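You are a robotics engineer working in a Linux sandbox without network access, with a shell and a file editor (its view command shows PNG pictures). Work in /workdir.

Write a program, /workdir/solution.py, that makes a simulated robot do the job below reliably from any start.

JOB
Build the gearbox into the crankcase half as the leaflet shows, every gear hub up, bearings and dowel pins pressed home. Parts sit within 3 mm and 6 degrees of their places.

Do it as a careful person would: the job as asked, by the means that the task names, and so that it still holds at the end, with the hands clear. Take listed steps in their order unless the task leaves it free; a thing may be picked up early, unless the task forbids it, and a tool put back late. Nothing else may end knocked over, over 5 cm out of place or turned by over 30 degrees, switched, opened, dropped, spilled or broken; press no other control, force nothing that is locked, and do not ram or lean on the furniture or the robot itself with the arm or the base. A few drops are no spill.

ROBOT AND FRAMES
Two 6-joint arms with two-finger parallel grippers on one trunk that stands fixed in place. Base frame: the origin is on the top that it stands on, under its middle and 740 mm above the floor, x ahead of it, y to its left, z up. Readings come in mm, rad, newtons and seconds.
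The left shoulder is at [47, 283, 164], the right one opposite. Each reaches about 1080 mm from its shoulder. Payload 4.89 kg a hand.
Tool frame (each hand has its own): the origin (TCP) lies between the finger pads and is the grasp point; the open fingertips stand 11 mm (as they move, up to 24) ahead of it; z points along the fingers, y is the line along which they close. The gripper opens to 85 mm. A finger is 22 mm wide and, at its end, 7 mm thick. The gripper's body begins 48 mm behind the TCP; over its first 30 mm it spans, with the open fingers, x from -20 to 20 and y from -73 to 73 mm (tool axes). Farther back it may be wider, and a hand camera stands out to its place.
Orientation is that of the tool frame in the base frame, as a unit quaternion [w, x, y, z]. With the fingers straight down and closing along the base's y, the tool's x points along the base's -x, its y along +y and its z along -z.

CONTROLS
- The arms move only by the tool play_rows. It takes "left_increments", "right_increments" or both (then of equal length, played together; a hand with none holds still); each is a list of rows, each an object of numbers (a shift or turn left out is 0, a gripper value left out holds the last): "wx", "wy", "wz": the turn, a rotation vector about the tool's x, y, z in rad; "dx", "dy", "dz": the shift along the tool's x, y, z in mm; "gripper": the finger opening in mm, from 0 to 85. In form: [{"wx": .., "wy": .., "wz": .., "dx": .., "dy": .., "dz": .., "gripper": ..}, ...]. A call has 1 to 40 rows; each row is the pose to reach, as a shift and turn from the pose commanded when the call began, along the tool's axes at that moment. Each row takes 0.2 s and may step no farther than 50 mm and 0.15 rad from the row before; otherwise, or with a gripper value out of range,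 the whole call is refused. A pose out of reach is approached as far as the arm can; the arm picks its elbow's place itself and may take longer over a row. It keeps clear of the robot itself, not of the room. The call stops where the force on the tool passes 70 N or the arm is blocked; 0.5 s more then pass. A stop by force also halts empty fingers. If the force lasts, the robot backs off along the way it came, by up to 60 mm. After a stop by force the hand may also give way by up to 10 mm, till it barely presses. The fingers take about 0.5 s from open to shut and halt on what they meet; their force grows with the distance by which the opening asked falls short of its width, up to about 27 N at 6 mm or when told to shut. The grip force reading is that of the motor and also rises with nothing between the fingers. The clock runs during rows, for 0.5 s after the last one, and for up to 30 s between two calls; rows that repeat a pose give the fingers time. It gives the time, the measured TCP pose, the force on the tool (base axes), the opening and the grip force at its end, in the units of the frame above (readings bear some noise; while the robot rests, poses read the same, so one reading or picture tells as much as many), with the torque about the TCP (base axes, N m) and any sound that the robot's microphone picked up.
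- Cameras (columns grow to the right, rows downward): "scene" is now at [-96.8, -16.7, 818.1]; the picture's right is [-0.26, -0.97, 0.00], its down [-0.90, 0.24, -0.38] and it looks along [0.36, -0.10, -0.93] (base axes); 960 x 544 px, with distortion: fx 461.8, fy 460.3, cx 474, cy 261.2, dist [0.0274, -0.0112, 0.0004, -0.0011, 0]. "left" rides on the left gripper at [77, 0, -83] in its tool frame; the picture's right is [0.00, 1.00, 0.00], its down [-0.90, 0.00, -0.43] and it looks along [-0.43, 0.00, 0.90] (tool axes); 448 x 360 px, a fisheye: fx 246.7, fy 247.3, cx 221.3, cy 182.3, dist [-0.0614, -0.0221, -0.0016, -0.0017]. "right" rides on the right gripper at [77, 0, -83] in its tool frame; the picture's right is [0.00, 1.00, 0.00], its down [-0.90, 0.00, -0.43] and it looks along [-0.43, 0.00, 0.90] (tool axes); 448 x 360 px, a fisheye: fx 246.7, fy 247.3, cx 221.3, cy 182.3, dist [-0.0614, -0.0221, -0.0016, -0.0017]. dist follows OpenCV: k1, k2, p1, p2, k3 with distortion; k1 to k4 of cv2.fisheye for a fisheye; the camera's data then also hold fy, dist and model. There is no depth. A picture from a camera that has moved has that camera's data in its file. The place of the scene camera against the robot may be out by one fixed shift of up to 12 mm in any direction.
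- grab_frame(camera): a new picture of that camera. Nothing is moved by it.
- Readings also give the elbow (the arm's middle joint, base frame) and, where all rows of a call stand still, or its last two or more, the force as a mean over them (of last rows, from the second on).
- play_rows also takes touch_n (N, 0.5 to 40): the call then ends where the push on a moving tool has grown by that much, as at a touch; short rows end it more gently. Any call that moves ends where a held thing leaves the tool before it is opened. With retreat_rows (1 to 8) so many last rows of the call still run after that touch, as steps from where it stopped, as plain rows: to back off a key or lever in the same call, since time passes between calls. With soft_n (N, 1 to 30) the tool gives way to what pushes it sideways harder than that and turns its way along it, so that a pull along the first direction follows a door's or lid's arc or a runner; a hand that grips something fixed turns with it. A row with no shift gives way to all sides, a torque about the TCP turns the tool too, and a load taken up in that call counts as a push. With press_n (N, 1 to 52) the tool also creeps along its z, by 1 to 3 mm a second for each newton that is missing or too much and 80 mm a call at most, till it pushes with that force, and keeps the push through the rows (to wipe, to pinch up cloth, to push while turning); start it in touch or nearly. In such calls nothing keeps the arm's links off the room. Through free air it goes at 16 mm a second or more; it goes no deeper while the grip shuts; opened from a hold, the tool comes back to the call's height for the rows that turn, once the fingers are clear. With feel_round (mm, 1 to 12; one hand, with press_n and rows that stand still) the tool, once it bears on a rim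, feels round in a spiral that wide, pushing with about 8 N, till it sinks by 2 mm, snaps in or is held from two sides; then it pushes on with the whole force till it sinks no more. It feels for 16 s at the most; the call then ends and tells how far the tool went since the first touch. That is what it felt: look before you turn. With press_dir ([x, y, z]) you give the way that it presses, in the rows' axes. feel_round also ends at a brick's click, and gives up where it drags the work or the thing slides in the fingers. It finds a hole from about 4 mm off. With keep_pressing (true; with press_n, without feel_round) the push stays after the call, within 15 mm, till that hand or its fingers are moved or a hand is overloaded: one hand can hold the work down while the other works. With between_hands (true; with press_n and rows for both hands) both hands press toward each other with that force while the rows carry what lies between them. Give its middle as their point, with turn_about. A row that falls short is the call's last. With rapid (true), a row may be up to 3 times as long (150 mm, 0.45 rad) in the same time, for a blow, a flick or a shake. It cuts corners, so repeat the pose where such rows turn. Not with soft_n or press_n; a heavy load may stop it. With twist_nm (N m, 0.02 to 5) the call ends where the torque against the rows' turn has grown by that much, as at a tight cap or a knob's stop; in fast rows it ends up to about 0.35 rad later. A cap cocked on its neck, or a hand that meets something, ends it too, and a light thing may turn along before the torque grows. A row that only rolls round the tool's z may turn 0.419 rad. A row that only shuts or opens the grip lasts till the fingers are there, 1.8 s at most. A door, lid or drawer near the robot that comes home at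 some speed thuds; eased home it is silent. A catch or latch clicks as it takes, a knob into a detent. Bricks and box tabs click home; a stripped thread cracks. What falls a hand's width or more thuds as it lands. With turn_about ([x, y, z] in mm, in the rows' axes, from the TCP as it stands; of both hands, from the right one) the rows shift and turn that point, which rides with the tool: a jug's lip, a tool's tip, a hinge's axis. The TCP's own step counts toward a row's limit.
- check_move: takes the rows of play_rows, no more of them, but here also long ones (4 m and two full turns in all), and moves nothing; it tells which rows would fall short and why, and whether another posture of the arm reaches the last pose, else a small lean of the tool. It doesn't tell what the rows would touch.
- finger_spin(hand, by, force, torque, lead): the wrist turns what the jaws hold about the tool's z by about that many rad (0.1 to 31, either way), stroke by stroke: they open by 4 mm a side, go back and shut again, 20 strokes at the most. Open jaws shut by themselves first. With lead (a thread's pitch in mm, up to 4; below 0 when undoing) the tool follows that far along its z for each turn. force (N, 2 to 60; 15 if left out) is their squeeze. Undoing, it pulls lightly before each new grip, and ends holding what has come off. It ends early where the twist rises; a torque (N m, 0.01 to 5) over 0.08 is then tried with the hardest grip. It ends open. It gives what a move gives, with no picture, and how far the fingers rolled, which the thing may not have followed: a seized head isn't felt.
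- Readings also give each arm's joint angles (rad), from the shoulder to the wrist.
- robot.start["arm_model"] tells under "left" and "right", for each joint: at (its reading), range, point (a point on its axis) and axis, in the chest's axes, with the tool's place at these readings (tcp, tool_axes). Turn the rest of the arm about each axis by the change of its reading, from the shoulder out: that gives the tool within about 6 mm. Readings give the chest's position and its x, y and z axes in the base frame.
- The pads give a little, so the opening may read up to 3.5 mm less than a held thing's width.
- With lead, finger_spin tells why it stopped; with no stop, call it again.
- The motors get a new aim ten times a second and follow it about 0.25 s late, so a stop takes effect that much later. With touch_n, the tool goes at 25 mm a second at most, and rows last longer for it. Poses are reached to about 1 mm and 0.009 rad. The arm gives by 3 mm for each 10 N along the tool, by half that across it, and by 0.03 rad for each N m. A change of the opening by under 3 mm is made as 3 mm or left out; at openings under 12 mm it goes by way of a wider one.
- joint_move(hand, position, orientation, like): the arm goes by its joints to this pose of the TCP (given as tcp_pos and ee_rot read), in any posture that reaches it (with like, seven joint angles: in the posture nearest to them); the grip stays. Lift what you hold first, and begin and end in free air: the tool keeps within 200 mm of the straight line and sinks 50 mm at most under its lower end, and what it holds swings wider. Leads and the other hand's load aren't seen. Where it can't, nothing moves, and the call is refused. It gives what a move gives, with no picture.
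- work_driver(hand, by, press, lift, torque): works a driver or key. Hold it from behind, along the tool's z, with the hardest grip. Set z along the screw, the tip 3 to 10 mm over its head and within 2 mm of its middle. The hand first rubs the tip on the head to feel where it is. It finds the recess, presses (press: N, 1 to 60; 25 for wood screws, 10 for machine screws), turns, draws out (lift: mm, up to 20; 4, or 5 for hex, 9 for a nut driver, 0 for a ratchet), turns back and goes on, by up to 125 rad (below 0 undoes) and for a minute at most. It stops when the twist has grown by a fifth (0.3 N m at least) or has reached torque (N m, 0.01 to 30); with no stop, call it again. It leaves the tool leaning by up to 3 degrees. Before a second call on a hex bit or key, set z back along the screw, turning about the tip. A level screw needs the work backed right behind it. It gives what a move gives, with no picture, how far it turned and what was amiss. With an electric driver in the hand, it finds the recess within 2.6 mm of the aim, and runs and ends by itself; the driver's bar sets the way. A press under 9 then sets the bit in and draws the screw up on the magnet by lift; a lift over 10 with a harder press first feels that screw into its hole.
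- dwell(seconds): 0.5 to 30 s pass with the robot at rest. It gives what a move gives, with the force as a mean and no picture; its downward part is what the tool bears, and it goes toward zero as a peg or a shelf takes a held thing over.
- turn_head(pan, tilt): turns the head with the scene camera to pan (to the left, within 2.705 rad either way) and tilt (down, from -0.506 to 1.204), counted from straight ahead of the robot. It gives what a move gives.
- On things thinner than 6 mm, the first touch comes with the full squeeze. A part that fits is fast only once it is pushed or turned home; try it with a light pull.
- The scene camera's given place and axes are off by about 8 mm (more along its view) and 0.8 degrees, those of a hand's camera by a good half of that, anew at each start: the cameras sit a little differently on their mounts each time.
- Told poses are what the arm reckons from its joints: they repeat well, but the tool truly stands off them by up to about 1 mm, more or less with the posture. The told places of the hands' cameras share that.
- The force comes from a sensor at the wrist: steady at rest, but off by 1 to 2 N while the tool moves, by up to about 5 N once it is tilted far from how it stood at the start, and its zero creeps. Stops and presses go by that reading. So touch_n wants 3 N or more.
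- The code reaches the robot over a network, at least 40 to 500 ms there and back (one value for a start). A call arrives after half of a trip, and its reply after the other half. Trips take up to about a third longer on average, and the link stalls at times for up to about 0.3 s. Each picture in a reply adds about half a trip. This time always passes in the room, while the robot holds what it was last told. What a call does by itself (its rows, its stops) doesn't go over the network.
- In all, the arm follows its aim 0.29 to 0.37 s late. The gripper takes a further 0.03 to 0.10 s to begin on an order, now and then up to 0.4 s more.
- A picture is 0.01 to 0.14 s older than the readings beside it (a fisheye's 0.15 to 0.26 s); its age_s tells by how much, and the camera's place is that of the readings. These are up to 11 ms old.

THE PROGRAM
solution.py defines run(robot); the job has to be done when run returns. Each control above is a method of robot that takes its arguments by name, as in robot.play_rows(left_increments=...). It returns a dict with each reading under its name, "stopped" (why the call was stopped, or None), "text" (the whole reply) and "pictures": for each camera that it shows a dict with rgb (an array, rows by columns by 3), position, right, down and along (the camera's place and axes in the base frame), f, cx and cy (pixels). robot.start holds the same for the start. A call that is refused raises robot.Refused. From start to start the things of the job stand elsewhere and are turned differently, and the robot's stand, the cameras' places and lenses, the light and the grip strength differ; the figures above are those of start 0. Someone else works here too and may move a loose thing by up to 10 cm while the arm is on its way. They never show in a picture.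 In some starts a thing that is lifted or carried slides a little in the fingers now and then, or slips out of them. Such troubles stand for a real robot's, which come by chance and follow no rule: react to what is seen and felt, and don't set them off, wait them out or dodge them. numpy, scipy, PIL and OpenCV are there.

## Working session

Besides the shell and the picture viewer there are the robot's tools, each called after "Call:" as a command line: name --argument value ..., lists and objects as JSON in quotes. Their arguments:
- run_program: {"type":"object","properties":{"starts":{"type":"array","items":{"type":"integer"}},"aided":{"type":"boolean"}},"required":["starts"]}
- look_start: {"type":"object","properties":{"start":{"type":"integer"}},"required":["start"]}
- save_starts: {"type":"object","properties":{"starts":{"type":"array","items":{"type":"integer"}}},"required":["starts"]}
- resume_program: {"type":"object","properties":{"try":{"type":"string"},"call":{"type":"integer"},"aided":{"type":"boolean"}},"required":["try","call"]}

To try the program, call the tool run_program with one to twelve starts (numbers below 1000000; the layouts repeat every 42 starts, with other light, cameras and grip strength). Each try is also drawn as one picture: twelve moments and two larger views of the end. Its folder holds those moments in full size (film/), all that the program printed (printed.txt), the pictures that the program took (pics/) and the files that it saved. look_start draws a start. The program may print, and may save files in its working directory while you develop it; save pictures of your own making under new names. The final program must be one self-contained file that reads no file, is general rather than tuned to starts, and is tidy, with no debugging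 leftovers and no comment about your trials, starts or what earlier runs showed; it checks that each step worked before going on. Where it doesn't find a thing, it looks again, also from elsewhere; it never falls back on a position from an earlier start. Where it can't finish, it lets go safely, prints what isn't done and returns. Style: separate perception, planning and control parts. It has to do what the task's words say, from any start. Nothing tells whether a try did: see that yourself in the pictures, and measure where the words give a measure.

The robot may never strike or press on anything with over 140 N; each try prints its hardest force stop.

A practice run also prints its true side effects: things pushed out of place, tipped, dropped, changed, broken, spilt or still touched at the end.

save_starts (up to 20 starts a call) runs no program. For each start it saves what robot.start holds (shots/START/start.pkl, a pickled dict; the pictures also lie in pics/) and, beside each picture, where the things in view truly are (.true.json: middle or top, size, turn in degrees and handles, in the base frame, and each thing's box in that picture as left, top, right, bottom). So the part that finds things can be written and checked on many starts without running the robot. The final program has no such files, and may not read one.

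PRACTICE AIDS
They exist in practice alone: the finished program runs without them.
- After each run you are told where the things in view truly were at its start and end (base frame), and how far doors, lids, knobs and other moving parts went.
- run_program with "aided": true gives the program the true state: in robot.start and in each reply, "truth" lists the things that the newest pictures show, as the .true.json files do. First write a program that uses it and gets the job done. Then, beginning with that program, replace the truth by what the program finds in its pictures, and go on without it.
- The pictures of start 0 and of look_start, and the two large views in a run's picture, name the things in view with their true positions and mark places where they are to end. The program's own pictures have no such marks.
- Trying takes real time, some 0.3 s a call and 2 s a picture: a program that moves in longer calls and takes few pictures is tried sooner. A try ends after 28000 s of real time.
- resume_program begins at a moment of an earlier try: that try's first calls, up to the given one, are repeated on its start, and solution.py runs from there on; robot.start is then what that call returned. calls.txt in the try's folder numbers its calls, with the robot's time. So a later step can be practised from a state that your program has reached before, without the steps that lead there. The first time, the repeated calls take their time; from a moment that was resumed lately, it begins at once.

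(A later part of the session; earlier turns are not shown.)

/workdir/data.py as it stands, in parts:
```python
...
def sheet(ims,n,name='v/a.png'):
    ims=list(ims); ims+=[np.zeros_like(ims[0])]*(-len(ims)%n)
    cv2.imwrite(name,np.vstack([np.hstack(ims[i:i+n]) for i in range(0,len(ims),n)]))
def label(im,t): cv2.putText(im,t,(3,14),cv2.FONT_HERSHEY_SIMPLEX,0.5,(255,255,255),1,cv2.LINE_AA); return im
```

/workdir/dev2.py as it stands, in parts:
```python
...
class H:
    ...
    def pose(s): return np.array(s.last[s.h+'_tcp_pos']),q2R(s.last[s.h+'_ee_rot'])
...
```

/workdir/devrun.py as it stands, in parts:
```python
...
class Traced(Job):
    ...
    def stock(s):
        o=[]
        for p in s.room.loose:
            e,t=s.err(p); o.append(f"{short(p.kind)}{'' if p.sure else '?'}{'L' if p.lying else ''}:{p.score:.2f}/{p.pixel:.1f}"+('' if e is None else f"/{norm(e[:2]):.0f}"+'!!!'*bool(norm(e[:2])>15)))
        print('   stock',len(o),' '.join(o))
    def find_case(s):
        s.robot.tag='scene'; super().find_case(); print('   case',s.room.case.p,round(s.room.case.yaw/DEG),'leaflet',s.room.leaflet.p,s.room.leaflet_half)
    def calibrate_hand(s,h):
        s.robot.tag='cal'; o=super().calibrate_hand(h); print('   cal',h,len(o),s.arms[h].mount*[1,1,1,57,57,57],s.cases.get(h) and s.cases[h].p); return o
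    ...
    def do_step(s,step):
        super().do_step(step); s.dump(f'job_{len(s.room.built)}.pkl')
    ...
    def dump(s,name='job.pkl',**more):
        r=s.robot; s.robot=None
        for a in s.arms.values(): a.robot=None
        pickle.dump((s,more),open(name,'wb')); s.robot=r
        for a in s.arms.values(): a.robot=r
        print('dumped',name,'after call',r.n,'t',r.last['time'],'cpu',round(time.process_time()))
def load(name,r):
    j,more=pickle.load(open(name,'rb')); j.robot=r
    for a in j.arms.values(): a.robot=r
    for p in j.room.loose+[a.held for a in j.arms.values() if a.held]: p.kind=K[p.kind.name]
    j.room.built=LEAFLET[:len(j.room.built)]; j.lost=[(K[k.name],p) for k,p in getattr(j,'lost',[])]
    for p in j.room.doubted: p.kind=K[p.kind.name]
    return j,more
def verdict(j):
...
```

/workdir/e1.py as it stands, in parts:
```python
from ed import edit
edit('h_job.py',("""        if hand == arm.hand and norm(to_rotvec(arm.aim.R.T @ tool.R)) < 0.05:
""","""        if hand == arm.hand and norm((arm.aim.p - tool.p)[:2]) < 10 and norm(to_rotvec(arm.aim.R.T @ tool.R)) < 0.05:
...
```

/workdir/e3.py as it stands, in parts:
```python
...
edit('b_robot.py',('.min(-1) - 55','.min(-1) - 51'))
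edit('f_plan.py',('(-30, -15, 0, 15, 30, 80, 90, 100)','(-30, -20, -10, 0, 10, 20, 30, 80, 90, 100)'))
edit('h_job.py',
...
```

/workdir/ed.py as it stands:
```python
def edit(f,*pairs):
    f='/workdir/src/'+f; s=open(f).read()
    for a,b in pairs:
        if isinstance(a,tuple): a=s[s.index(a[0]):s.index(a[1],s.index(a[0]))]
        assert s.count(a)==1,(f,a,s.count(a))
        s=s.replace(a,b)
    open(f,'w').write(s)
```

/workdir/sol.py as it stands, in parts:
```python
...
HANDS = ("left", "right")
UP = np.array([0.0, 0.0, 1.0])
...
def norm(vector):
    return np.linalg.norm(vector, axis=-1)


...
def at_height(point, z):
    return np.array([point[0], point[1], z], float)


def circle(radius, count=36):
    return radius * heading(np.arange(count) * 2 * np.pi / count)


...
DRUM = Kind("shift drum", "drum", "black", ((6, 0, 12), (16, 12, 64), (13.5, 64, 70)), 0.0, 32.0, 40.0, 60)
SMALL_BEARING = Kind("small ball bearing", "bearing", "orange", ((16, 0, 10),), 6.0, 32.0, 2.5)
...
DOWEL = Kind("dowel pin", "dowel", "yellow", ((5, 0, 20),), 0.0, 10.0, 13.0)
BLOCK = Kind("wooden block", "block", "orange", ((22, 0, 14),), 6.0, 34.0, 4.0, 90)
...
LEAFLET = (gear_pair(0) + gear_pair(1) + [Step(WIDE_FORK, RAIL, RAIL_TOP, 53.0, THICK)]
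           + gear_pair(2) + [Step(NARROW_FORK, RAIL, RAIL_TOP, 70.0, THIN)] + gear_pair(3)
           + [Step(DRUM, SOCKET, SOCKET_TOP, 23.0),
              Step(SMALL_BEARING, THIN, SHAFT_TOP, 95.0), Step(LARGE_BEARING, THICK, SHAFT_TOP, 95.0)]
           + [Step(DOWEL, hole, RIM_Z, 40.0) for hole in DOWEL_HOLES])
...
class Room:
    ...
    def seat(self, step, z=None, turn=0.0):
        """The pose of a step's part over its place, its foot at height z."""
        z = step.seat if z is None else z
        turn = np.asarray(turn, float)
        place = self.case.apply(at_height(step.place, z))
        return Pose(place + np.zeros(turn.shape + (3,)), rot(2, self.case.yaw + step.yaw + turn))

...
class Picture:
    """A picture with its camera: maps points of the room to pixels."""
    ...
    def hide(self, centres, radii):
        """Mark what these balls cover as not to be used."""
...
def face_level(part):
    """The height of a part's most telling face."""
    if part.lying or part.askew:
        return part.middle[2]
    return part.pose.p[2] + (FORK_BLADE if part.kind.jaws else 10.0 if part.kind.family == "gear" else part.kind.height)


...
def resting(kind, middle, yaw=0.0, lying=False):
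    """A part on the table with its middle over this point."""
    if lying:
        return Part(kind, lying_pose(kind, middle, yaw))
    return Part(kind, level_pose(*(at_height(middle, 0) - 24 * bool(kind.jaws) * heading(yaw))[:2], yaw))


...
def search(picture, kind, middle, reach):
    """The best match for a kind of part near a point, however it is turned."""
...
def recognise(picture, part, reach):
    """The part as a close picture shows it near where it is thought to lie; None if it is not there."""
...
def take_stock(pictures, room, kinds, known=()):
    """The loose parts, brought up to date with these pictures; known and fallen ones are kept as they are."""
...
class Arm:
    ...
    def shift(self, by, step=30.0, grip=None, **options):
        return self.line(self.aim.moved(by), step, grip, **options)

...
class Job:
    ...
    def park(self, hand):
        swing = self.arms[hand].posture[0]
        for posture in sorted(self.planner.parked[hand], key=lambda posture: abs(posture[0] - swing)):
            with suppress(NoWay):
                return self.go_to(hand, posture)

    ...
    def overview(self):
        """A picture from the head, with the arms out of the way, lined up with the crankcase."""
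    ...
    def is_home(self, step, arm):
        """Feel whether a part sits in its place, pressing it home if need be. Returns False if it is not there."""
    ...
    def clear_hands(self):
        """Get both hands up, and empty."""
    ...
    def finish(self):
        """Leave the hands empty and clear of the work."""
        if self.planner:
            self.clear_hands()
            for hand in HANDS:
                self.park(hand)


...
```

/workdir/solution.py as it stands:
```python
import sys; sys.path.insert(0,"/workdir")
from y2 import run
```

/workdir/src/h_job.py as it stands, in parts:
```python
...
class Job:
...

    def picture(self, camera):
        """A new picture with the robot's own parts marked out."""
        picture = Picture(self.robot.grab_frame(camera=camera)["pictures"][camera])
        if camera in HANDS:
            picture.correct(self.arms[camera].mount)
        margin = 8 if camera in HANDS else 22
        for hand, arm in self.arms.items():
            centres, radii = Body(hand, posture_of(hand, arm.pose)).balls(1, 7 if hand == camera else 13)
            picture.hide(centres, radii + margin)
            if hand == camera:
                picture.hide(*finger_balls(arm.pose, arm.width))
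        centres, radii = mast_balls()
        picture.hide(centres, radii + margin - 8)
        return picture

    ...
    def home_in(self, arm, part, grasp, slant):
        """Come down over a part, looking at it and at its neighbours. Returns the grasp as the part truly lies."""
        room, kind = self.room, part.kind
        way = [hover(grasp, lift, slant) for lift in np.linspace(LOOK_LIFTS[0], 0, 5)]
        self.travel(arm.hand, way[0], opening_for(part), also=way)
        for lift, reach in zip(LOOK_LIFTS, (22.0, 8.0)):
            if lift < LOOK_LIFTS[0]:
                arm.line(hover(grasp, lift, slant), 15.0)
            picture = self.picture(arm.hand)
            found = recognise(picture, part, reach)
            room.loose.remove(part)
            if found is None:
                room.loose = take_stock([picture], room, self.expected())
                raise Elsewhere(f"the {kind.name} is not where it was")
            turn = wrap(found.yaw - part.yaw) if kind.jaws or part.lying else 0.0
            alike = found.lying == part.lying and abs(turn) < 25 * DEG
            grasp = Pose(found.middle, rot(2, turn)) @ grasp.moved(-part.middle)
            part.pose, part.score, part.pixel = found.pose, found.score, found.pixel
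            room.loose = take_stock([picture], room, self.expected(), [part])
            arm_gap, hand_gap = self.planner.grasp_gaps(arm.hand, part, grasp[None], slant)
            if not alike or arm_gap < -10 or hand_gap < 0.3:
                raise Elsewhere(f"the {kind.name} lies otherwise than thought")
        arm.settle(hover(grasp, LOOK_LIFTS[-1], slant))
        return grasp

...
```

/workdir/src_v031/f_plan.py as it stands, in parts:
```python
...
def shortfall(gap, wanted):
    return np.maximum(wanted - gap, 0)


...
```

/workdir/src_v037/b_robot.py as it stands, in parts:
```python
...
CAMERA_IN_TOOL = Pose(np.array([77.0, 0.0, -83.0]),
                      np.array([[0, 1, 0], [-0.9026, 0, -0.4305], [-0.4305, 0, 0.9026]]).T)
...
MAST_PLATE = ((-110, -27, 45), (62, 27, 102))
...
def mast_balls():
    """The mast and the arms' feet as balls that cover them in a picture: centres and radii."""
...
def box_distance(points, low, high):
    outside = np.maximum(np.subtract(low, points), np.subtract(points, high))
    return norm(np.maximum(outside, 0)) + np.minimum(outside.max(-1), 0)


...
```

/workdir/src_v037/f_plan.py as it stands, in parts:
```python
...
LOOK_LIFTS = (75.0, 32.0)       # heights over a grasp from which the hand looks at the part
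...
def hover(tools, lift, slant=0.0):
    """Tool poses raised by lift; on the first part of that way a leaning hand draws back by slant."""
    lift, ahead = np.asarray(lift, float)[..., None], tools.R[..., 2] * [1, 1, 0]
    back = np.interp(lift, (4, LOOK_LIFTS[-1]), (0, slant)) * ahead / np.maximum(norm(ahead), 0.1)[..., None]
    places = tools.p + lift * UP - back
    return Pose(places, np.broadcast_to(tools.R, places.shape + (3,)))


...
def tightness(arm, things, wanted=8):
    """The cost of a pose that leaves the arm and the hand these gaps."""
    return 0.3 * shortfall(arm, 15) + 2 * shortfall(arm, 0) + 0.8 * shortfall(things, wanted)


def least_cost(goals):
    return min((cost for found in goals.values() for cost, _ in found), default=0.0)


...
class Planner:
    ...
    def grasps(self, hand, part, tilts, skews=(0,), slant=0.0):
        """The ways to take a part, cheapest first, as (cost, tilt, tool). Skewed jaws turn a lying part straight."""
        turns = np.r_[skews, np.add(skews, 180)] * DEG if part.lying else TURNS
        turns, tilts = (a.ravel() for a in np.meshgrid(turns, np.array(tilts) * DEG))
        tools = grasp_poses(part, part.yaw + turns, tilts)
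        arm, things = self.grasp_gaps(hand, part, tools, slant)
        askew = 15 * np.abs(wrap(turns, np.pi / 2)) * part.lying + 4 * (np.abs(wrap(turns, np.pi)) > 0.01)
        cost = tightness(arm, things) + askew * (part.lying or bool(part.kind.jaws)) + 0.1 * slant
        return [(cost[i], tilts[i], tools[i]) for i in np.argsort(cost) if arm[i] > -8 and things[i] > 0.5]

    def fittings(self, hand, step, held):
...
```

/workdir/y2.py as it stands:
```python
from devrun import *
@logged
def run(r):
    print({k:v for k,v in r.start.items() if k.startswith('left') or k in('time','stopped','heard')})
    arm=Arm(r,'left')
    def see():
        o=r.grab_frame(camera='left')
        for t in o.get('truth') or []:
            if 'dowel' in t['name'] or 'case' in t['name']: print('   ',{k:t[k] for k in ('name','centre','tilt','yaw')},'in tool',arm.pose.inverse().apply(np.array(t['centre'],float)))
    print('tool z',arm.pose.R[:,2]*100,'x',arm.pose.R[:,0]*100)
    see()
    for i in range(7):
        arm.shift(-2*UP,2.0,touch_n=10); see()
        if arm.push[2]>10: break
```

View /workdir/v/a.png

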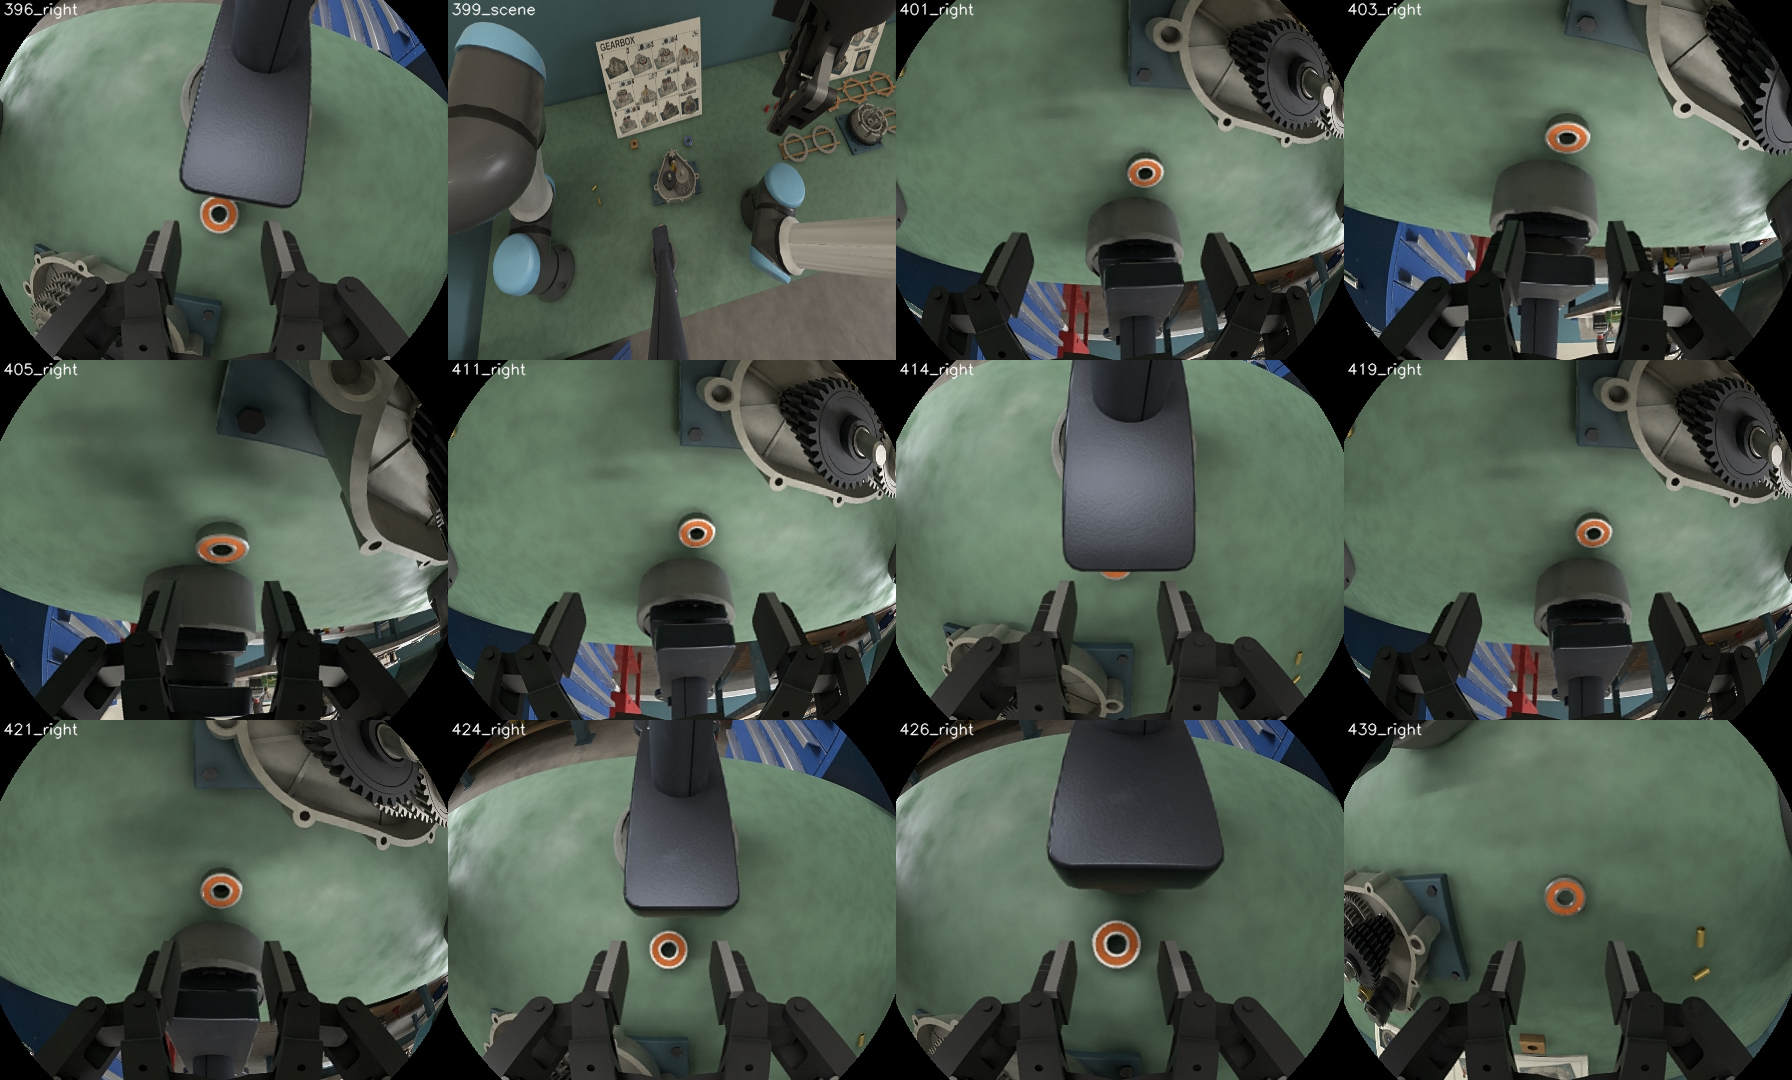

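```bash
cd /workdir && grep -n "MAST" src/b_robot.py | head -20; grep -n -A8 "def mast_balls" src/*.py; python - <<'E'
from devrun import *
import json
from data import sheet,label
ims=[]
for run,names in (('155','396_right 403_right 405_right 414_right 421_right 424_right 426_right 401_right'),):
  d=f'runs/037_start{run}/pics/'
  for n in names.split():
    cam=json.load(open(d+n+'.json')); im=cv2.imread(d+n+'.png'); cam['rgb']=im[...,::-1]; p=Picture(cam); p.hide(*mast_balls())
    im[p.usable==0]=im[p.usable==0]*0.6+np.array([0,0,90]); ims.append(label(im,n))
sheet(ims,4)
E
ls runs/037_start154/pics/*.png | xargs -n1 basename | tail -45 | tr '\n' ' '
```

```text
14:MAST = (((0, 0, 0), (0, 0, 8), 50), ((-5, 0, 100), (-165, 0, 850), 20), ((-120, 0, 830), (-120, 0, 850), 70))
15:MAST_PLATE = ((-110, -27, 45), (62, 27, 102))
17:ARM_GAP, MAST_GAP, ROOM_GAP = 25.0, 14.0, 20.0      # what an arm keeps from either arm, the mast and the furniture
271:        gaps += [self.leaflet_distance(centres), centres[..., 2], box_distance(centres, *MAST_PLATE) + 8]
287:                           box_distance(points, *MAST_PLATE) - 5], axis=0)
311:                capsule_gap(body.balls(1), MAST) - MAST_GAP,
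312:                capsule_gap(body.balls(2, 3), MAST) - UPPER_ARM_GAP,
src/b_robot.py:124:def mast_balls():
src/b_robot.py-125-    """The mast and the arms' feet as balls that cover them in a picture: centres and radii."""
src/b_robot.py-126-    balls = [(0, 0, z, 54) for z in (0, 25)] + [(x, 0, z, 34) for x in range(-100, 55, 15) for z in (70, 95)]
src/b_robot.py-127-    balls += [(-5 - 160 * share, 0, 100 + 750 * share, 24) for share in np.linspace(0, 0.7, 24)]
src/b_robot.py-128-    foot = [(0, 0, z, 68) for z in (60, 100, 140, 184)] + [(x, y, 10, 14) for x, y, _ in circle(64, 30)]
src/b_robot.py-129-    foot += [(x, y, 26, 34) for x, y, _ in circle(42, 12)]
src/b_robot.py-130-    balls += [(SHOULDER_AT[0] + x, side * SHOULDER_AT[1] + y, z, radius)
src/b_robot.py-131-              for x, y, z, radius in foot for side in (-1, 1)]
src/b_robot.py-132-    balls = np.array(balls, float)
183_right.png 185_right.png 214_right.png 216_right.png 238_right.png 240_right.png 256_right.png 258_right.png 281_left.png 283_left.png 308_left.png 310_left.png 332_right.png 334_right.png 356_right.png 369_scene.png 372_right.png 375_right.png 377_right.png 397_scene.png 399_right.png 401_right.png 403_right.png 405_scene.png 407_right.png 409_right.png 412_scene.png 414_right.png 416_right.png 418_right.png 432_right.png 434_right.png 441_right.png 455_right.png 457_right.png 479_right.png 481_right.png 506_left.png 508_left.png 517_left.png 529_left.png 538_left.png 540_left.png 552_left.png 564_right.png 
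```

View /workdir/v/a.png

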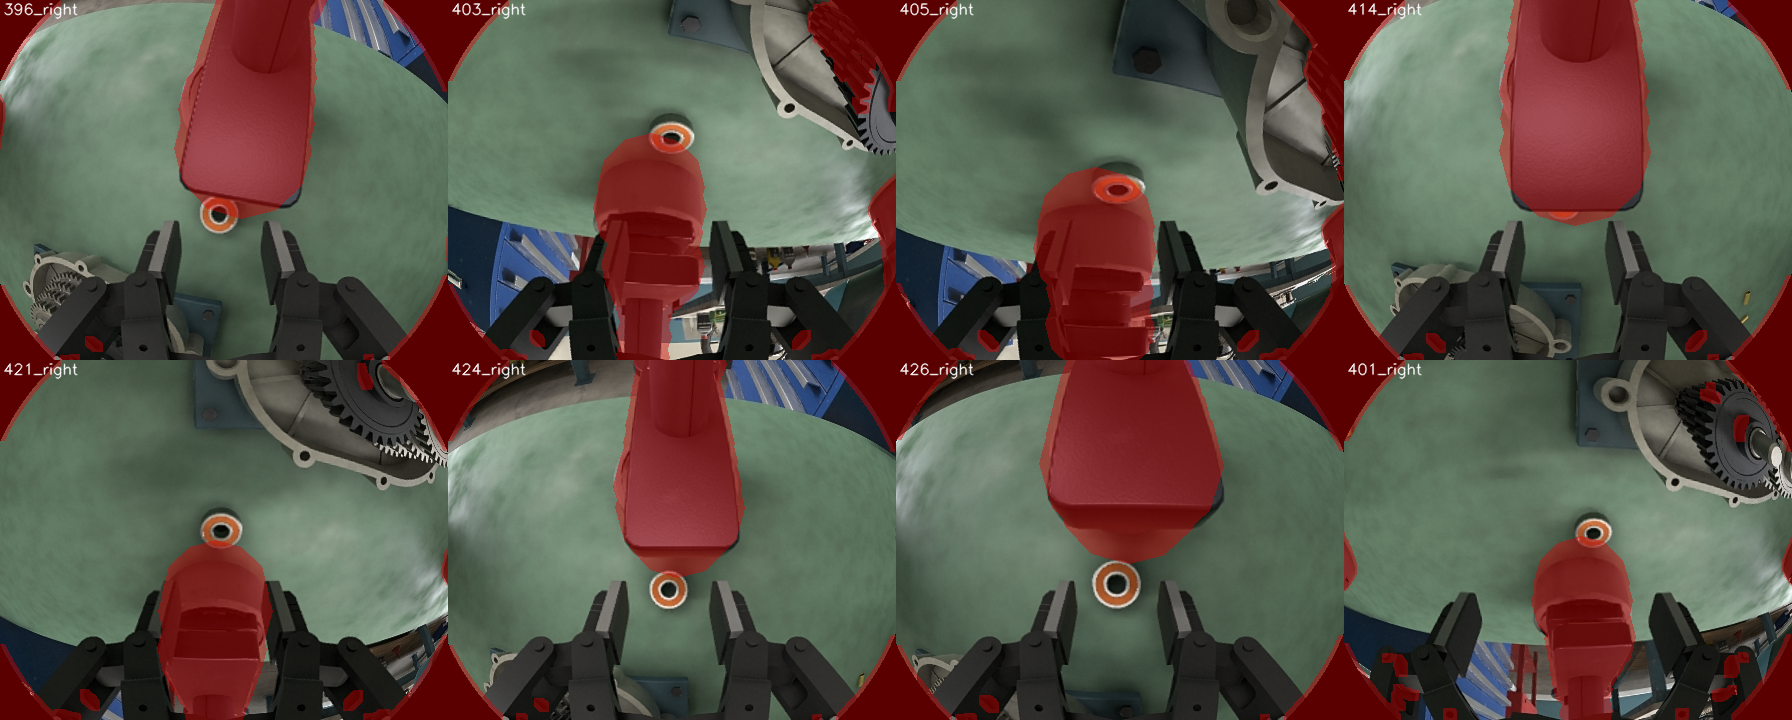

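```bash
cd /workdir && python - <<'E'
from devrun import *
import json
from data import sheet,label
ims=[]
for run,names in (('154','356_right 372_right 375_right 377_right 399_right 401_right 403_right 407_right 409_right 414_right 416_right 418_right'),):
  d=f'runs/037_start{run}/pics/'
  for n in names.split():
    cam=json.load(open(d+n+'.json')); im=cv2.imread(d+n+'.png'); cam['rgb']=im[...,::-1]; p=Picture(cam); p.hide(*mast_balls())
    im[p.usable==0]=im[p.usable==0]*0.8+np.array([0,0,45]); ims.append(label(im,n))
sheet(ims,4)
E
```

```text
(no output)
```

View /workdir/v/a.png

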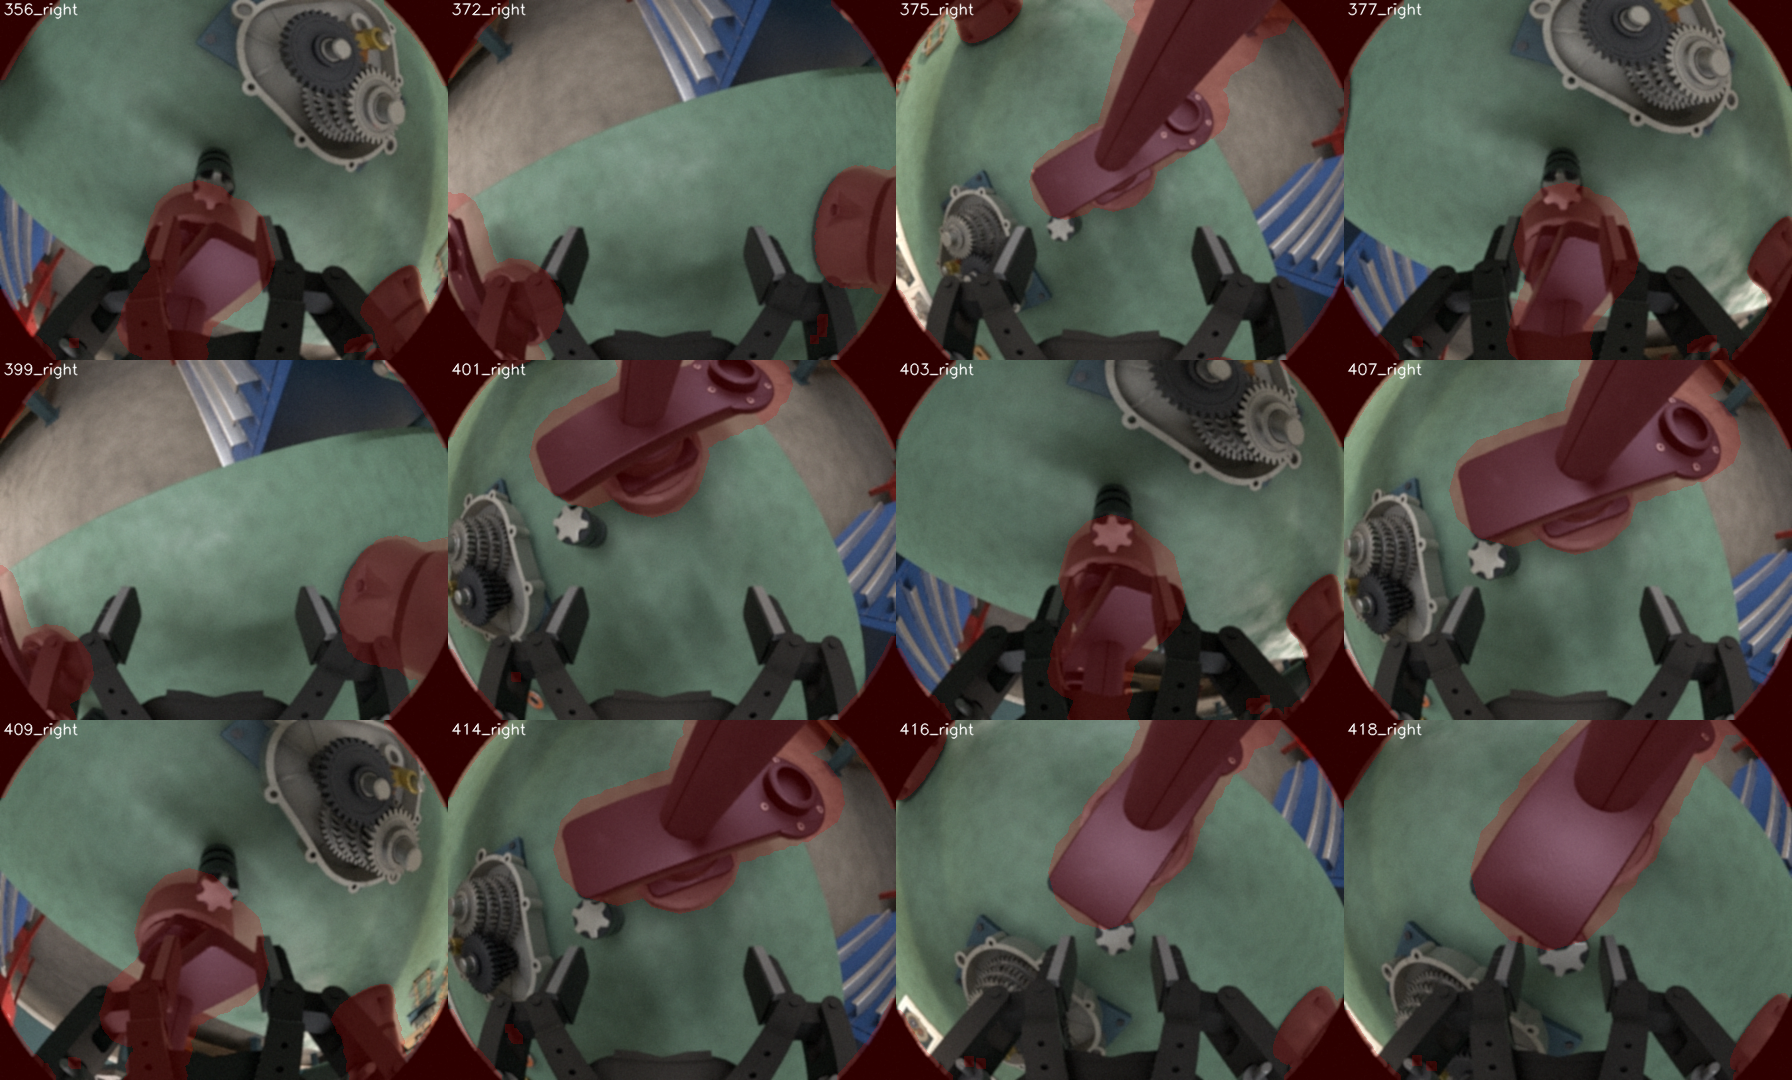

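```bash
cd /workdir && cat > y3.py <<'E'
from devrun import *
import json
def balls2():
    c,r=mast_balls(); b=np.array([(x,y,z,17) for x,y,_ in circle(36,14) for z in (12,30)]+[(0,0,30,30)],float)
    return np.vstack([c[2:],b[:,:3]]),np.r_[r[2:],b[:,3]]
for run,kind,at,names in (('154',DRUM,(81,32),'356 377 403 409 416 418'),('155',SMALL_BEARING,(86,-6),'396 403 405 414 421 424 426')):
  d=f'runs/037_start{run}/pics/'
  for n in names.split():
    cam=json.load(open(d+n+'_right.json')); cam['rgb']=cv2.imread(d+n+'_right.png')[...,::-1]; part=resting(kind,np.array([*at,0.])); o=[]
    for mode in ('old','tight','depth','none'):
        p=Picture(cam); c,r=mast_balls() if mode=='old' else balls2()
        if mode=='depth': k=norm(c-p.pose.p)-r<norm(at_height(at,kind.height)-p.pose.p); c,r=c[k],r[k]
        if mode!='none': p.hide(c,r)
        f=search(p,kind,part.middle,22); g=recognise(p,part,22)
        o.append(f"{mode} {f.score:.2f}{'L'*int(f.lying)} {None if g is None else (g.middle-part.middle)[:2]}")
    print(run,n,' | '.join(o))
E
python y3.py
```

```text
154 356 old 0.26L None | tight 0.42 None | depth 0.52 [-1.1  0.9] | none 0.47 None
154 377 old 0.25 None | tight 0.49 [-0.6  1.2] | depth 0.60 [-0.8  1.3] | none 0.55 [-1.   1.3]
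154 403 old 0.24L None | tight 0.35 None | depth 0.74 [-1.9  0.9] | none 0.65 [-2.1  0.9]
154 409 old 0.26L None | tight 0.39 None | depth 0.76 [-1.7  0.2] | none 0.69 [-2.1  0.1]
154 416 old 0.75 [ 3.1 -1.9] | tight 0.75 [ 3.1 -1.9] | depth 0.75 [ 3.1 -1.9] | none 0.55 [ 3.2 -2. ]
154 418 old 0.46 None | tight 0.46 None | depth 0.46 None | none 0.50 [ 2.6 -2.1]
155 396 old 0.62 [ 1.6 -0.3] | tight 0.62 [ 1.6 -0.3] | depth 0.62 [ 1.6 -0.3] | none 0.69 [ 1.5 -0.3]
155 403 old 0.72 [-3.2  0. ] | tight 0.75 [-3.3  0.1] | depth 0.75 [-3.3  0.1] | none 0.75 [-3.3  0.1]
155 405 old 0.07 None | tight 0.72 [-5.5 -0.4] | depth 0.72 [-5.6 -0.4] | none 0.72 [-5.6 -0.4]
155 414 old 0.00 None | tight 0.00 None | depth 0.00 None | none 0.19 None
155 421 old 0.77 [-3.7  0.2] | tight 0.75 [-3.8  0.2] | depth 0.75 [-3.8  0.2] | none 0.75 [-3.8  0.2]
155 424 old 0.69 [ 1.8 -0.7] | tight 0.69 [ 1.8 -0.7] | depth 0.69 [ 1.8 -0.7] | none 0.70 [ 1.8 -0.7]
155 426 old 0.74 [ 1.9 -0.3] | tight 0.74 [ 1.9 -0.3] | depth 0.74 [ 1.9 -0.3] | none 0.75 [ 1.9 -0.3]
```

```bash
cd /workdir && python - <<'E'
from ed import edit
edit('b_robot.py',
("""    balls = [(0, 0, z, 54) for z in (0, 25)] + [(x, 0, z, 34) for x in range(-100, 55, 15) for z in (70, 95)]
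""","""    balls = [(x, y, z, 18) for x, y, _ in circle(36, 14) for z in (12, 30)] + [(0, 0, 30, 34)]
    balls += [(x, 0, z, 34) for x in range(-100, 55, 15) for z in (70, 95)]
"""))
edit('h_job.py',
('''    def picture(self, camera):
        """A new picture with the robot's own parts marked out."""''',
'''    def picture(self, camera, target=None):
        """A new picture with the robot's own parts marked out, but for the fixed ones behind a target."""'''),
("""        picture.hide(centres, radii + margin - 8)
""","""        before = norm(centres - picture.pose.p) - radii < (np.inf if target is None else norm(target - picture.pose.p))
        picture.hide(centres[before], radii[before] + margin - 8)
"""),
("""            picture = self.picture(arm.hand)
            found = recognise(picture, part, reach)
""","""            picture = self.picture(arm.hand, at_height(part.middle, face_level(part)))
            found = recognise(picture, part, reach)
            picture.hide(*mast_balls())
"""))
edit('f_plan.py',
("""def least_cost(goals):""",'''def blindness(tools, part, slant):
    """The cost of grasps from over which the mast's bracket hides a part from the hand's camera."""
    eyes = (hover(tools, np.reshape(LOOK_LIFTS, (-1, 1)), slant) @ CAMERA_IN_TOOL).p
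    gaps = box_distance(np.linspace(eyes, part.middle, 10), *MAST_PLATE).min((0, 1))
    return np.minimum(0.15 * shortfall(gaps, part.kind.radius + 8), 4)


def least_cost(goals):'''),
("""        cost = tightness(arm, things) + askew * (part.lying or bool(part.kind.jaws)) + 0.1 * slant
""","""        cost = tightness(arm, things) + askew * (part.lying or bool(part.kind.jaws)) + 0.1 * slant
        cost += blindness(tools, part, slant)
"""))
E
python build.py && python lint.py; cat t6.py | head -50; sed -n 122,136p src/b_robot.py
```

```text
unused def run
from devrun import *; from tr import *; import time,sys
from lay import parts
C=pickle.load(open('cases.pkl','rb'))
def room_of(s):
    r=Room(level_pose(*C[s][0][:2])); r.loose=[part_of(t) for t in parts(s)]+[Part(BLOCK,r.case@level_pose(195,165))]
    for t in truth(s):
        if 'gearbox leaf' in t['name']: r.leaflet_from_case=r.case.inverse()@level_pose(*t['centre'][:2],(t['yaw']+90)*DEG)@level_pose(-96,0); r.leaflet_half=220
    return r
if __name__=='__main__':
  for s in map(int,sys.argv[1:]):
    r=room_of(s); P=Planner(r); o=[]; t=time.time()
    P.hands=[h for h in HANDS if len(P.views_round(h,r.case.apply(CASE_MIDDLE),5))>=3]
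    for st in LEAFLET:
        ps=[p for p in r.loose if p.kind is st.kind]
        if not ps: o.append('?'); r.built.append(st); continue
        p,m=min(((p,P.best_move(p,st,[])) for p in ps),key=lambda c:c[1].cost if c[1] else 1e9)
        if m is None: o.append('[NONE '+short(st.kind)+']')
        else:
            o.append(f"{m.hand[0]}{m.cost:.0f}" if m.fits else f"[{short(st.kind)} {m.hand[0]}{m.cost:.0f}{'s'*(m.slant>0)}{'U'*bool(p.lying and m.goal.R[2,2]>.9)}]")
            if m.fits and m.goal.p[2]>st.seat+(11 if st.seat<27 and st.kind.family=='gear' else 0): o[-1]+=f"+{m.goal.p[2]-st.seat:.0f}"
            if m.fits:
                tool=m.goal@m.held.pose.inverse(); w=2*st.kind.bore+(6 if st.pressed else 4) if st.kind.bore else 0.
                pr=P.presses(st,w,m.hand,tool)
                if not pr: o[-1]+='(NOPRESS)'
                elif st.kind is not DOWEL and (pr[0][0]!=m.hand or norm(to_rotvec(tool.R.T@pr[0][1].R))>0.05): o[-1]+='(~)'
        r.loose.remove(p); r.built.append(st)
    print(s,C[s][0][:2].round(),''.join(h[0] for h in P.hands),' '.join(o),round(time.time()-t),flush=True)


def mast_balls():
    """The mast and the arms' feet as balls that cover them in a picture: centres and radii."""
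    balls = [(x, y, z, 18) for x, y, _ in circle(36, 14) for z in (12, 30)] + [(0, 0, 30, 34)]
    balls += [(x, 0, z, 34) for x in range(-100, 55, 15) for z in (70, 95)]
    balls += [(-5 - 160 * share, 0, 100 + 750 * share, 24) for share in np.linspace(0, 0.7, 24)]
    foot = [(0, 0, z, 68) for z in (60, 100, 140, 184)] + [(x, y, 10, 14) for x, y, _ in circle(64, 30)]
    foot += [(x, y, 26, 34) for x, y, _ in circle(42, 12)]
    balls += [(SHOULDER_AT[0] + x, side * SHOULDER_AT[1] + y, z, radius)
              for x, y, z, radius in foot for side in (-1, 1)]
    balls = np.array(balls, float)
    return balls[:, :3], balls[:, 3]
```

```bash
cd /workdir && cat > y4.py <<'E'
from devrun import *
@logged
def run(r):
    j=Traced(r); j.arms['left'].shift(120*UP)
    j.find_case(); j.room.built=LEAFLET[:-1]; pics=[]
    for h in HANDS: pics+=j.calibrate_hand(h); j.park(h)
    j.room.loose=take_stock(pics+[j.overview()],j.room,[BLOCK]); j.stock(); j.dump('job_13.pkl')
    step=LEAFLET[-1]
    home=j.is_home(step,j.arms['left']); print('HOME',home)
    if not home:
        j.lost.append((DOWEL,j.room.seat(step).p)); j.clear_hands(); j.do_step(step)
    j.finish(); verdict(j)
E
printf 'import sys; sys.path.insert(0,"/workdir")\nfrom y4 import run\n' > solution.py
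```

```text
(no output)
```

Call:
resume_program --try "037_start157" --call 598 --aided true

```text
start 157: the program ran to its end; ended at 1329 s after 130 calls; force stops 0; side effects: none; picture: runs/039_start157/film.png
truly, at the start (base frame, mm): smallest black gear middle [404.0, 141.0, 9.0], turned -22.0 degrees; largest silver gear middle [385.0, -270.0, 9.0], turned -151.0 degrees; small black gear middle [452.0, 353.0, 9.0], turned 113.0 degrees; large silver gear middle [264.0, -45.0, 9.0], turned 82.0 degrees; large black gear middle [329.0, 294.0, 9.0], turned 140.0 degrees; small silver gear middle [126.0, -153.0, 9.0], turned -138.0 degrees; largest black gear middle [355.0, 393.0, 9.0], turned 106.0 degrees; smallest silver gear middle [282.0, -158.0, 9.0], turned -53.0 degrees; wide shift fork middle [411.0, 56.0, 8.0], turned -97.0 degrees; narrow shift fork middle [404.0, -86.0, 8.0], turned 126.0 degrees; shift drum middle [224.0, 364.0, 35.0], turned -165.0 degrees; small ball bearing middle [133.0, 262.0, 5.0], turned -72.0 degrees; large ball bearing middle [222.0, -261.0, 6.0], turned 130.0 degrees; dowel pin middle [441.0, 462.0, 5.0], turned -63.0 degrees; dowel pin middle [518.0, 341.0, 5.0], turned 148.0 degrees; gearbox leaflet middle [590.0, 85.0, 133.0], turned -92.0 degrees
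truly, at the end (base frame, mm): largest silver gear middle [255.0, 82.0, 35.0], turned -119.0 degrees; large silver gear middle [255.0, 82.0, 52.0], turned 125.0 degrees; large black gear middle [255.0, 134.0, 69.0], turned -113.0 degrees; small silver gear middle [255.0, 81.0, 69.0], turned -86.0 degrees; largest black gear middle [255.0, 134.0, 86.0], turned 135.0 degrees; smallest silver gear middle [255.0, 81.0, 86.0], turned 8.0 degrees; narrow shift fork middle [281.0, 120.0, 78.0], turned 150.0 degrees; shift drum middle [330.0, 108.0, 58.0], turned 160.0 degrees; small ball bearing middle [255.0, 134.0, 100.0], turned -72.0 degrees; large ball bearing middle [255.0, 82.0, 101.0], turned -154.0 degrees; dowel pin middle [255.0, 191.0, 50.0], turned 37.0 degrees; dowel pin middle [255.0, 17.0, 50.0], turned -83.0 degrees
```

```bash
cd /workdir && grep -v "pic \(left\|right\|scene\)" runs/039_start157/log.txt | sed -n '/dumped job_13/,$p' | cut -c1-170
```

```text
dumped job_13.pkl after call 35 t 1148.8 cpu 5
      [36] l n14 [253.2, 16.6, 103.0] F [0.7, 0.2, 0.4] w 0.0 t 1153.0  
      [38] l n1 [256.0, 15.7, 103.1] F [0.6, 0.4, 0.8] w 0.0 t 1154.0  
      [39] l n1 [255.9, 15.7, 103.0] F [0.2, 0.7, 0.7] w 0.0 t 1154.9  
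      [40] l n3t4 [255.6, 15.2, 88.1] F [0.7, -0.5, 0.6] w 0.0 t 1156.2  
      [41] l n8t4 [255.9, 15.4, 82.3] F [0.3, -0.4, 1.6] w 0.0 t 1158.0 TOUCH 
   proud -1.9 [ 0.1 -1.1  0.9]
HOME False
      [42] l n3 [255.7, 15.4, 99.3] F [0.3, 0.2, 0.1] w 0.0 t 1159.3  
dumped lost_42.pkl after call 42 t 1159.3 cpu 6
      [43] l n21 [284.8, 16.2, 163.1] F [0.4, 0.0, 0.3] w 84.8 t 1164.3  
      [45] l n14 [255.0, 46.5, 162.6] F [0.6, -0.7, 0.6] w 84.8 t 1168.0  
      [47] l n14 [223.5, 15.8, 162.4] F [1.1, 0.4, 0.6] w 84.8 t 1171.7  
      [49] l n14 [254.9, -15.1, 162.0] F [0.3, 0.0, 0.9] w 84.8 t 1175.4  
   examine dopi [  0.3 -91.4   0. ] -> (np.float64(0.91), [-1.0, -87.0, 52.0], 72) err [-0.3  1.   0.8] 70 pics 14 18 cpu 14
dowel pin: left SHIFT cost 28.5 at [253.3  20.   52.2] drop 0.0 tilt 8 cpu 15 t 1175.4
   pinch (10, 24) hand 5 part 85
      [51] l n5 [254.7, 17.8, 101.0] F [0.4, -0.5, 0.1] w 23.5 t 1189.7  
      [52] l n1 [254.8, 17.9, 100.1] F [0.8, 0.2, 0.0] w 23.5 t 1190.6  
      [53] l n1 [253.8, 16.7, 101.1] F [1.0, 0.0, -0.1] w 23.5 t 1191.4  
      [54] l n10t4 [254.2, 16.5, 73.8] F [1.0, 0.3, 0.2] w 23.5 t 1194.1  
      [55] l n2 [254.2, 16.5, 73.7] F [1.0, 0.1, 0.1] w 9.7 t 1195.4  
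      [56] l n4 [254.0, 16.5, 105.8] F [0.6, 0.5, -0.2] w 9.7 t 1196.8  
      [57] l n19 [256.1, -73.0, 58.9] F [1.1, 0.2, 0.6] w 9.7 t 1201.5  
      [58] l n6t4 [255.9, -72.2, 32.5] F [0.9, -0.3, 0.2] w 9.7 t 1203.3  
      [59] l n11t3 [256.1, -72.2, 27.5] F [0.7, 0.3, 0.8] w 9.7 t 1205.5 TOUCH 
      [60] l n1 [256.1, -72.2, 27.5] F [0.7, 0.1, 0.7] w 9.7 t 1206.4  
      [61] l n2 [256.1, -72.2, 27.5] F [0.7, 0.0, 0.8] w 23.5 t 1207.7  
      [62] l n12 [260.4, -71.8, 72.0] F [0.5, 0.0, -0.2] w 23.5 t 1210.8  
      [63] l n4 [260.3, -72.5, 99.6] F [1.0, 0.2, -0.5] w 23.5 t 1212.3  
dumped lost_63.pkl after call 63 t 1212.3 cpu 21
      [64] l n21 [264.7, -74.5, 117.8] F [0.1, -0.6, 0.2] w 85.3 t 1217.3  
      [65] l n5 [266.1, -75.4, 121.4] F [0.4, 0.1, 0.6] w 85.3 t 1218.9  
      [67] l n14 [260.6, -43.3, 163.0] F [0.8, -0.6, 0.8] w 85.3 t 1222.6  
      [69] l n14 [243.7, -71.8, 121.8] F [0.8, 0.0, 1.5] w 85.3 t 1226.2  
      [71] l n14 [249.6, -103.0, 162.9] F [0.5, -0.2, 0.4] w 85.3 t 1229.9  
   examine dopi [   0.6 -180.     0. ] -> (np.float64(0.93), [4.0, -181.0, 6.0], 84) err [-0.6  1.  -0.5] 90 pics 18 22 cpu 6
dowel pin: left fit cost 4.2 at [258.6 -74.    5. ] drop 0.0 tilt 55 cpu 14 t 1229.9
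      [73] l n18 [279.2, -74.0, 99.8] F [3.9, 1.0, -5.4] w 27.5 t 1247.3  
      [75] l n5 [278.0, -73.6, 55.9] F [3.4, 1.0, -4.6] w 27.5 t 1249.2  
      [77] l n1 [277.2, -72.5, 56.2] F [3.5, 0.8, -5.0] w 27.5 t 1250.4  
      [78] l n1 [278.0, -73.0, 56.6] F [3.5, 0.6, -5.1] w 27.5 t 1251.3  
   found 0.83 [ 0.3  0.5 -0. ] -0.5 grasp z 24.3 n 2
      [79] l n6t4 [278.2, -73.4, 28.9] F [3.8, 1.1, -4.4] w 27.5 t 1253.2  
      [80] l n6t3 [278.1, -73.5, 22.6] F [3.2, 0.7, -4.2] w 27.5 t 1255.1 TOUCH 
      [81] l n1 [278.5, -73.5, 23.6] F [3.4, 0.5, -4.9] w 27.5 t 1256.0  
      [82] l n2 [278.3, -73.6, 24.6] F [3.5, 1.0, -5.0] w 9.7 t 1257.2  
      [83] l n4 [278.0, -73.1, 56.2] F [3.7, 0.8, -5.6] w 9.7 t 1258.7  
      [84] l n29 [252.1, -4.7, 90.6] F [0.6, -0.2, -0.1] w 9.7 t 1266.0  
      [85] l n2t6 [251.9, -4.8, 84.3] F [0.8, 0.6, 0.2] w 9.7 t 1267.1  
      [87] l n1 [251.8, -3.8, 84.4] F [0.4, 0.2, 0.1] w 9.7 t 1268.1  
      [88] l n1 [252.1, -4.4, 84.6] F [0.6, 0.1, 0.0] w 9.7 t 1269.0  
      [89] l n1 [251.8, -10.5, 84.3] F [0.2, 0.4, -0.2] w 9.7 t 1269.8  
      [90] l n7t3 [252.0, -10.7, 79.7] F [0.3, 0.3, 0.4] w 9.7 t 1271.5 TOUCH 
      [91] l n3 [251.7, -4.5, 84.2] F [0.2, 0.1, -0.3] w 9.7 t 1272.8  
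   inhand [ 0.6 -1.  -0.3] 3 0.0
      [92] l n5t10 [252.6, -4.9, 79.4] F [0.5, 0.0, 0.4] w 9.7 t 1274.7 TOUCH 
      [93] l n2 [251.8, -5.4, 79.2] F [1.7, 1.2, 6.0] w 9.7 t 1275.7  
      [94] l n1 [251.8, -5.3, 79.2] F [0.8, -1.0, 6.1] w 9.7 t 1276.6  
      [95] l n1t10 [251.9, -5.3, 79.1] F [0.4, -0.2, 11.9] w 9.7 t 1277.5  
      [96] l n1 [251.9, -5.2, 79.2] F [0.4, -0.5, 8.7] w 9.7 t 1278.3  
      [97] l n7t4 [253.8, -4.7, 79.3] F [0.6, 0.3, 0.8] w 9.7 t 1280.4 TOUCH 
      [98] l n7t4 [252.4, -3.8, 79.2] F [0.4, -0.1, 0.8] w 9.7 t 1282.3 TOUCH 
      [99] l n7t4 [251.3, -2.9, 79.0] F [0.8, 0.2, 0.7] w 9.7 t 1284.3 TOUCH 
      [100] l n7t4 [250.6, -4.6, 79.3] F [0.3, -0.1, 0.4] w 9.7 t 1286.3 TOUCH 
      [101] l n7t4 [251.4, -5.6, 79.3] F [0.0, -0.1, 0.3] w 9.7 t 1288.4 TOUCH 
      [102] l n7t4 [252.5, -5.7, 79.3] F [0.2, 0.3, 0.1] w 9.7 t 1290.3 TOUCH 
      [103] l n7t4 [254.7, -4.4, 79.4] F [0.1, -0.4, 0.3] w 9.7 t 1292.2 TOUCH 
      [104] l n7t4 [253.8, -2.6, 79.4] F [0.0, 0.1, 0.6] w 9.7 t 1294.1 TOUCH 
      [105] l n7t4 [253.2, -1.8, 78.3] F [0.1, 0.1, 0.5] w 9.7 t 1296.2 TOUCH 
      [106] l n2t10 [253.1, -2.0, 78.1] F [-1.1, 2.2, 8.8] w 9.7 t 1297.3  
      [107] l n1 [253.0, -2.0, 78.1] F [-1.0, 2.3, 8.6] w 9.7 t 1298.2  
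      [108] l n1 [253.0, -2.0, 78.0] F [-1.3, 2.0, 8.4] w 9.7 t 1299.0  
      [109] l n1t10 [252.9, -1.9, 77.9] F [-1.6, 2.2, 8.4] w 9.7 t 1299.9  
      [110] l n1 [252.3, -1.4, 77.5] F [-2.6, 0.1, 3.9] w 9.7 t 1300.8  
      [111] l n1 [252.5, -1.0, 75.9] F [0.0, 0.0, 0.6] w 9.7 t 1301.7  
      [112] l n1t10 [252.5, -1.0, 75.9] F [0.3, 0.4, 0.1] w 9.7 t 1302.5  
      [113] l n3t8 [252.4, -0.9, 72.5] F [0.0, 0.3, 3.6] w 9.7 t 1303.8  
      [114] l n2 [252.3, -1.2, 72.2] F [-0.7, 2.1, 13.0] w 9.7 t 1304.9  
      [115] l n3 [252.3, -1.1, 72.6] F [0.0, 0.5, 1.3] w 9.7 t 1306.1  
      [116] l n2 [252.3, -1.1, 72.6] F [0.5, 0.2, 0.6] w 17.6 t 1307.4  
   lowered in 25 calls
      [117] l n4 [252.3, -1.5, 102.0] F [0.3, 0.5, -0.3] w 17.6 t 1309.1  
      [118] l n10 [253.9, 15.7, 104.2] F [0.2, -0.5, 1.0] w 0.0 t 1311.9  
      [120] l n1 [256.1, 14.9, 104.5] F [0.0, -0.2, 0.9] w 0.0 t 1312.9  
      [121] l n1 [255.0, 15.6, 103.4] F [0.3, -0.3, 0.9] w 0.0 t 1313.8  
      [122] l n3t4 [255.1, 15.6, 88.8] F [0.6, -0.6, 1.2] w 0.0 t 1315.0  
      [123] l n8t4 [255.1, 15.7, 85.1] F [0.5, -0.4, 1.8] w 0.0 t 1316.6 TOUCH 
   proud 0.9 [ 0.2 -0.1  0.9]
      [124] l n9 [255.5, 15.3, 83.5] F [-4.6, 5.8, 31.2] w 0.0 t 1319.1  snap
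      [125] l n3 [255.5, 15.3, 83.5] F [-3.0, 4.3, 38.0] w 0.0 t 1320.4  
      [126] l n1 [255.8, 15.1, 83.4] F [-6.4, 4.9, 43.3] w 0.0 t 1321.2  
      [127] l n4 [254.6, 15.9, 98.9] F [0.3, -0.4, 0.7] w 0.0 t 1322.7  
dumped job_15.pkl after call 127 t 1322.7 cpu 37
      [128] l n20 [44.2, 196.1, 592.0] F [0.7, -0.1, 0.6] w 0.0 t 1327.5  
      [129] r n3 [44.2, -196.5, 591.5] F [-0.2, 1.2, 0.0] w 17.6 t 1328.8  
VERDICT ['XSbl:unseen', 'smbl:unseen']
```

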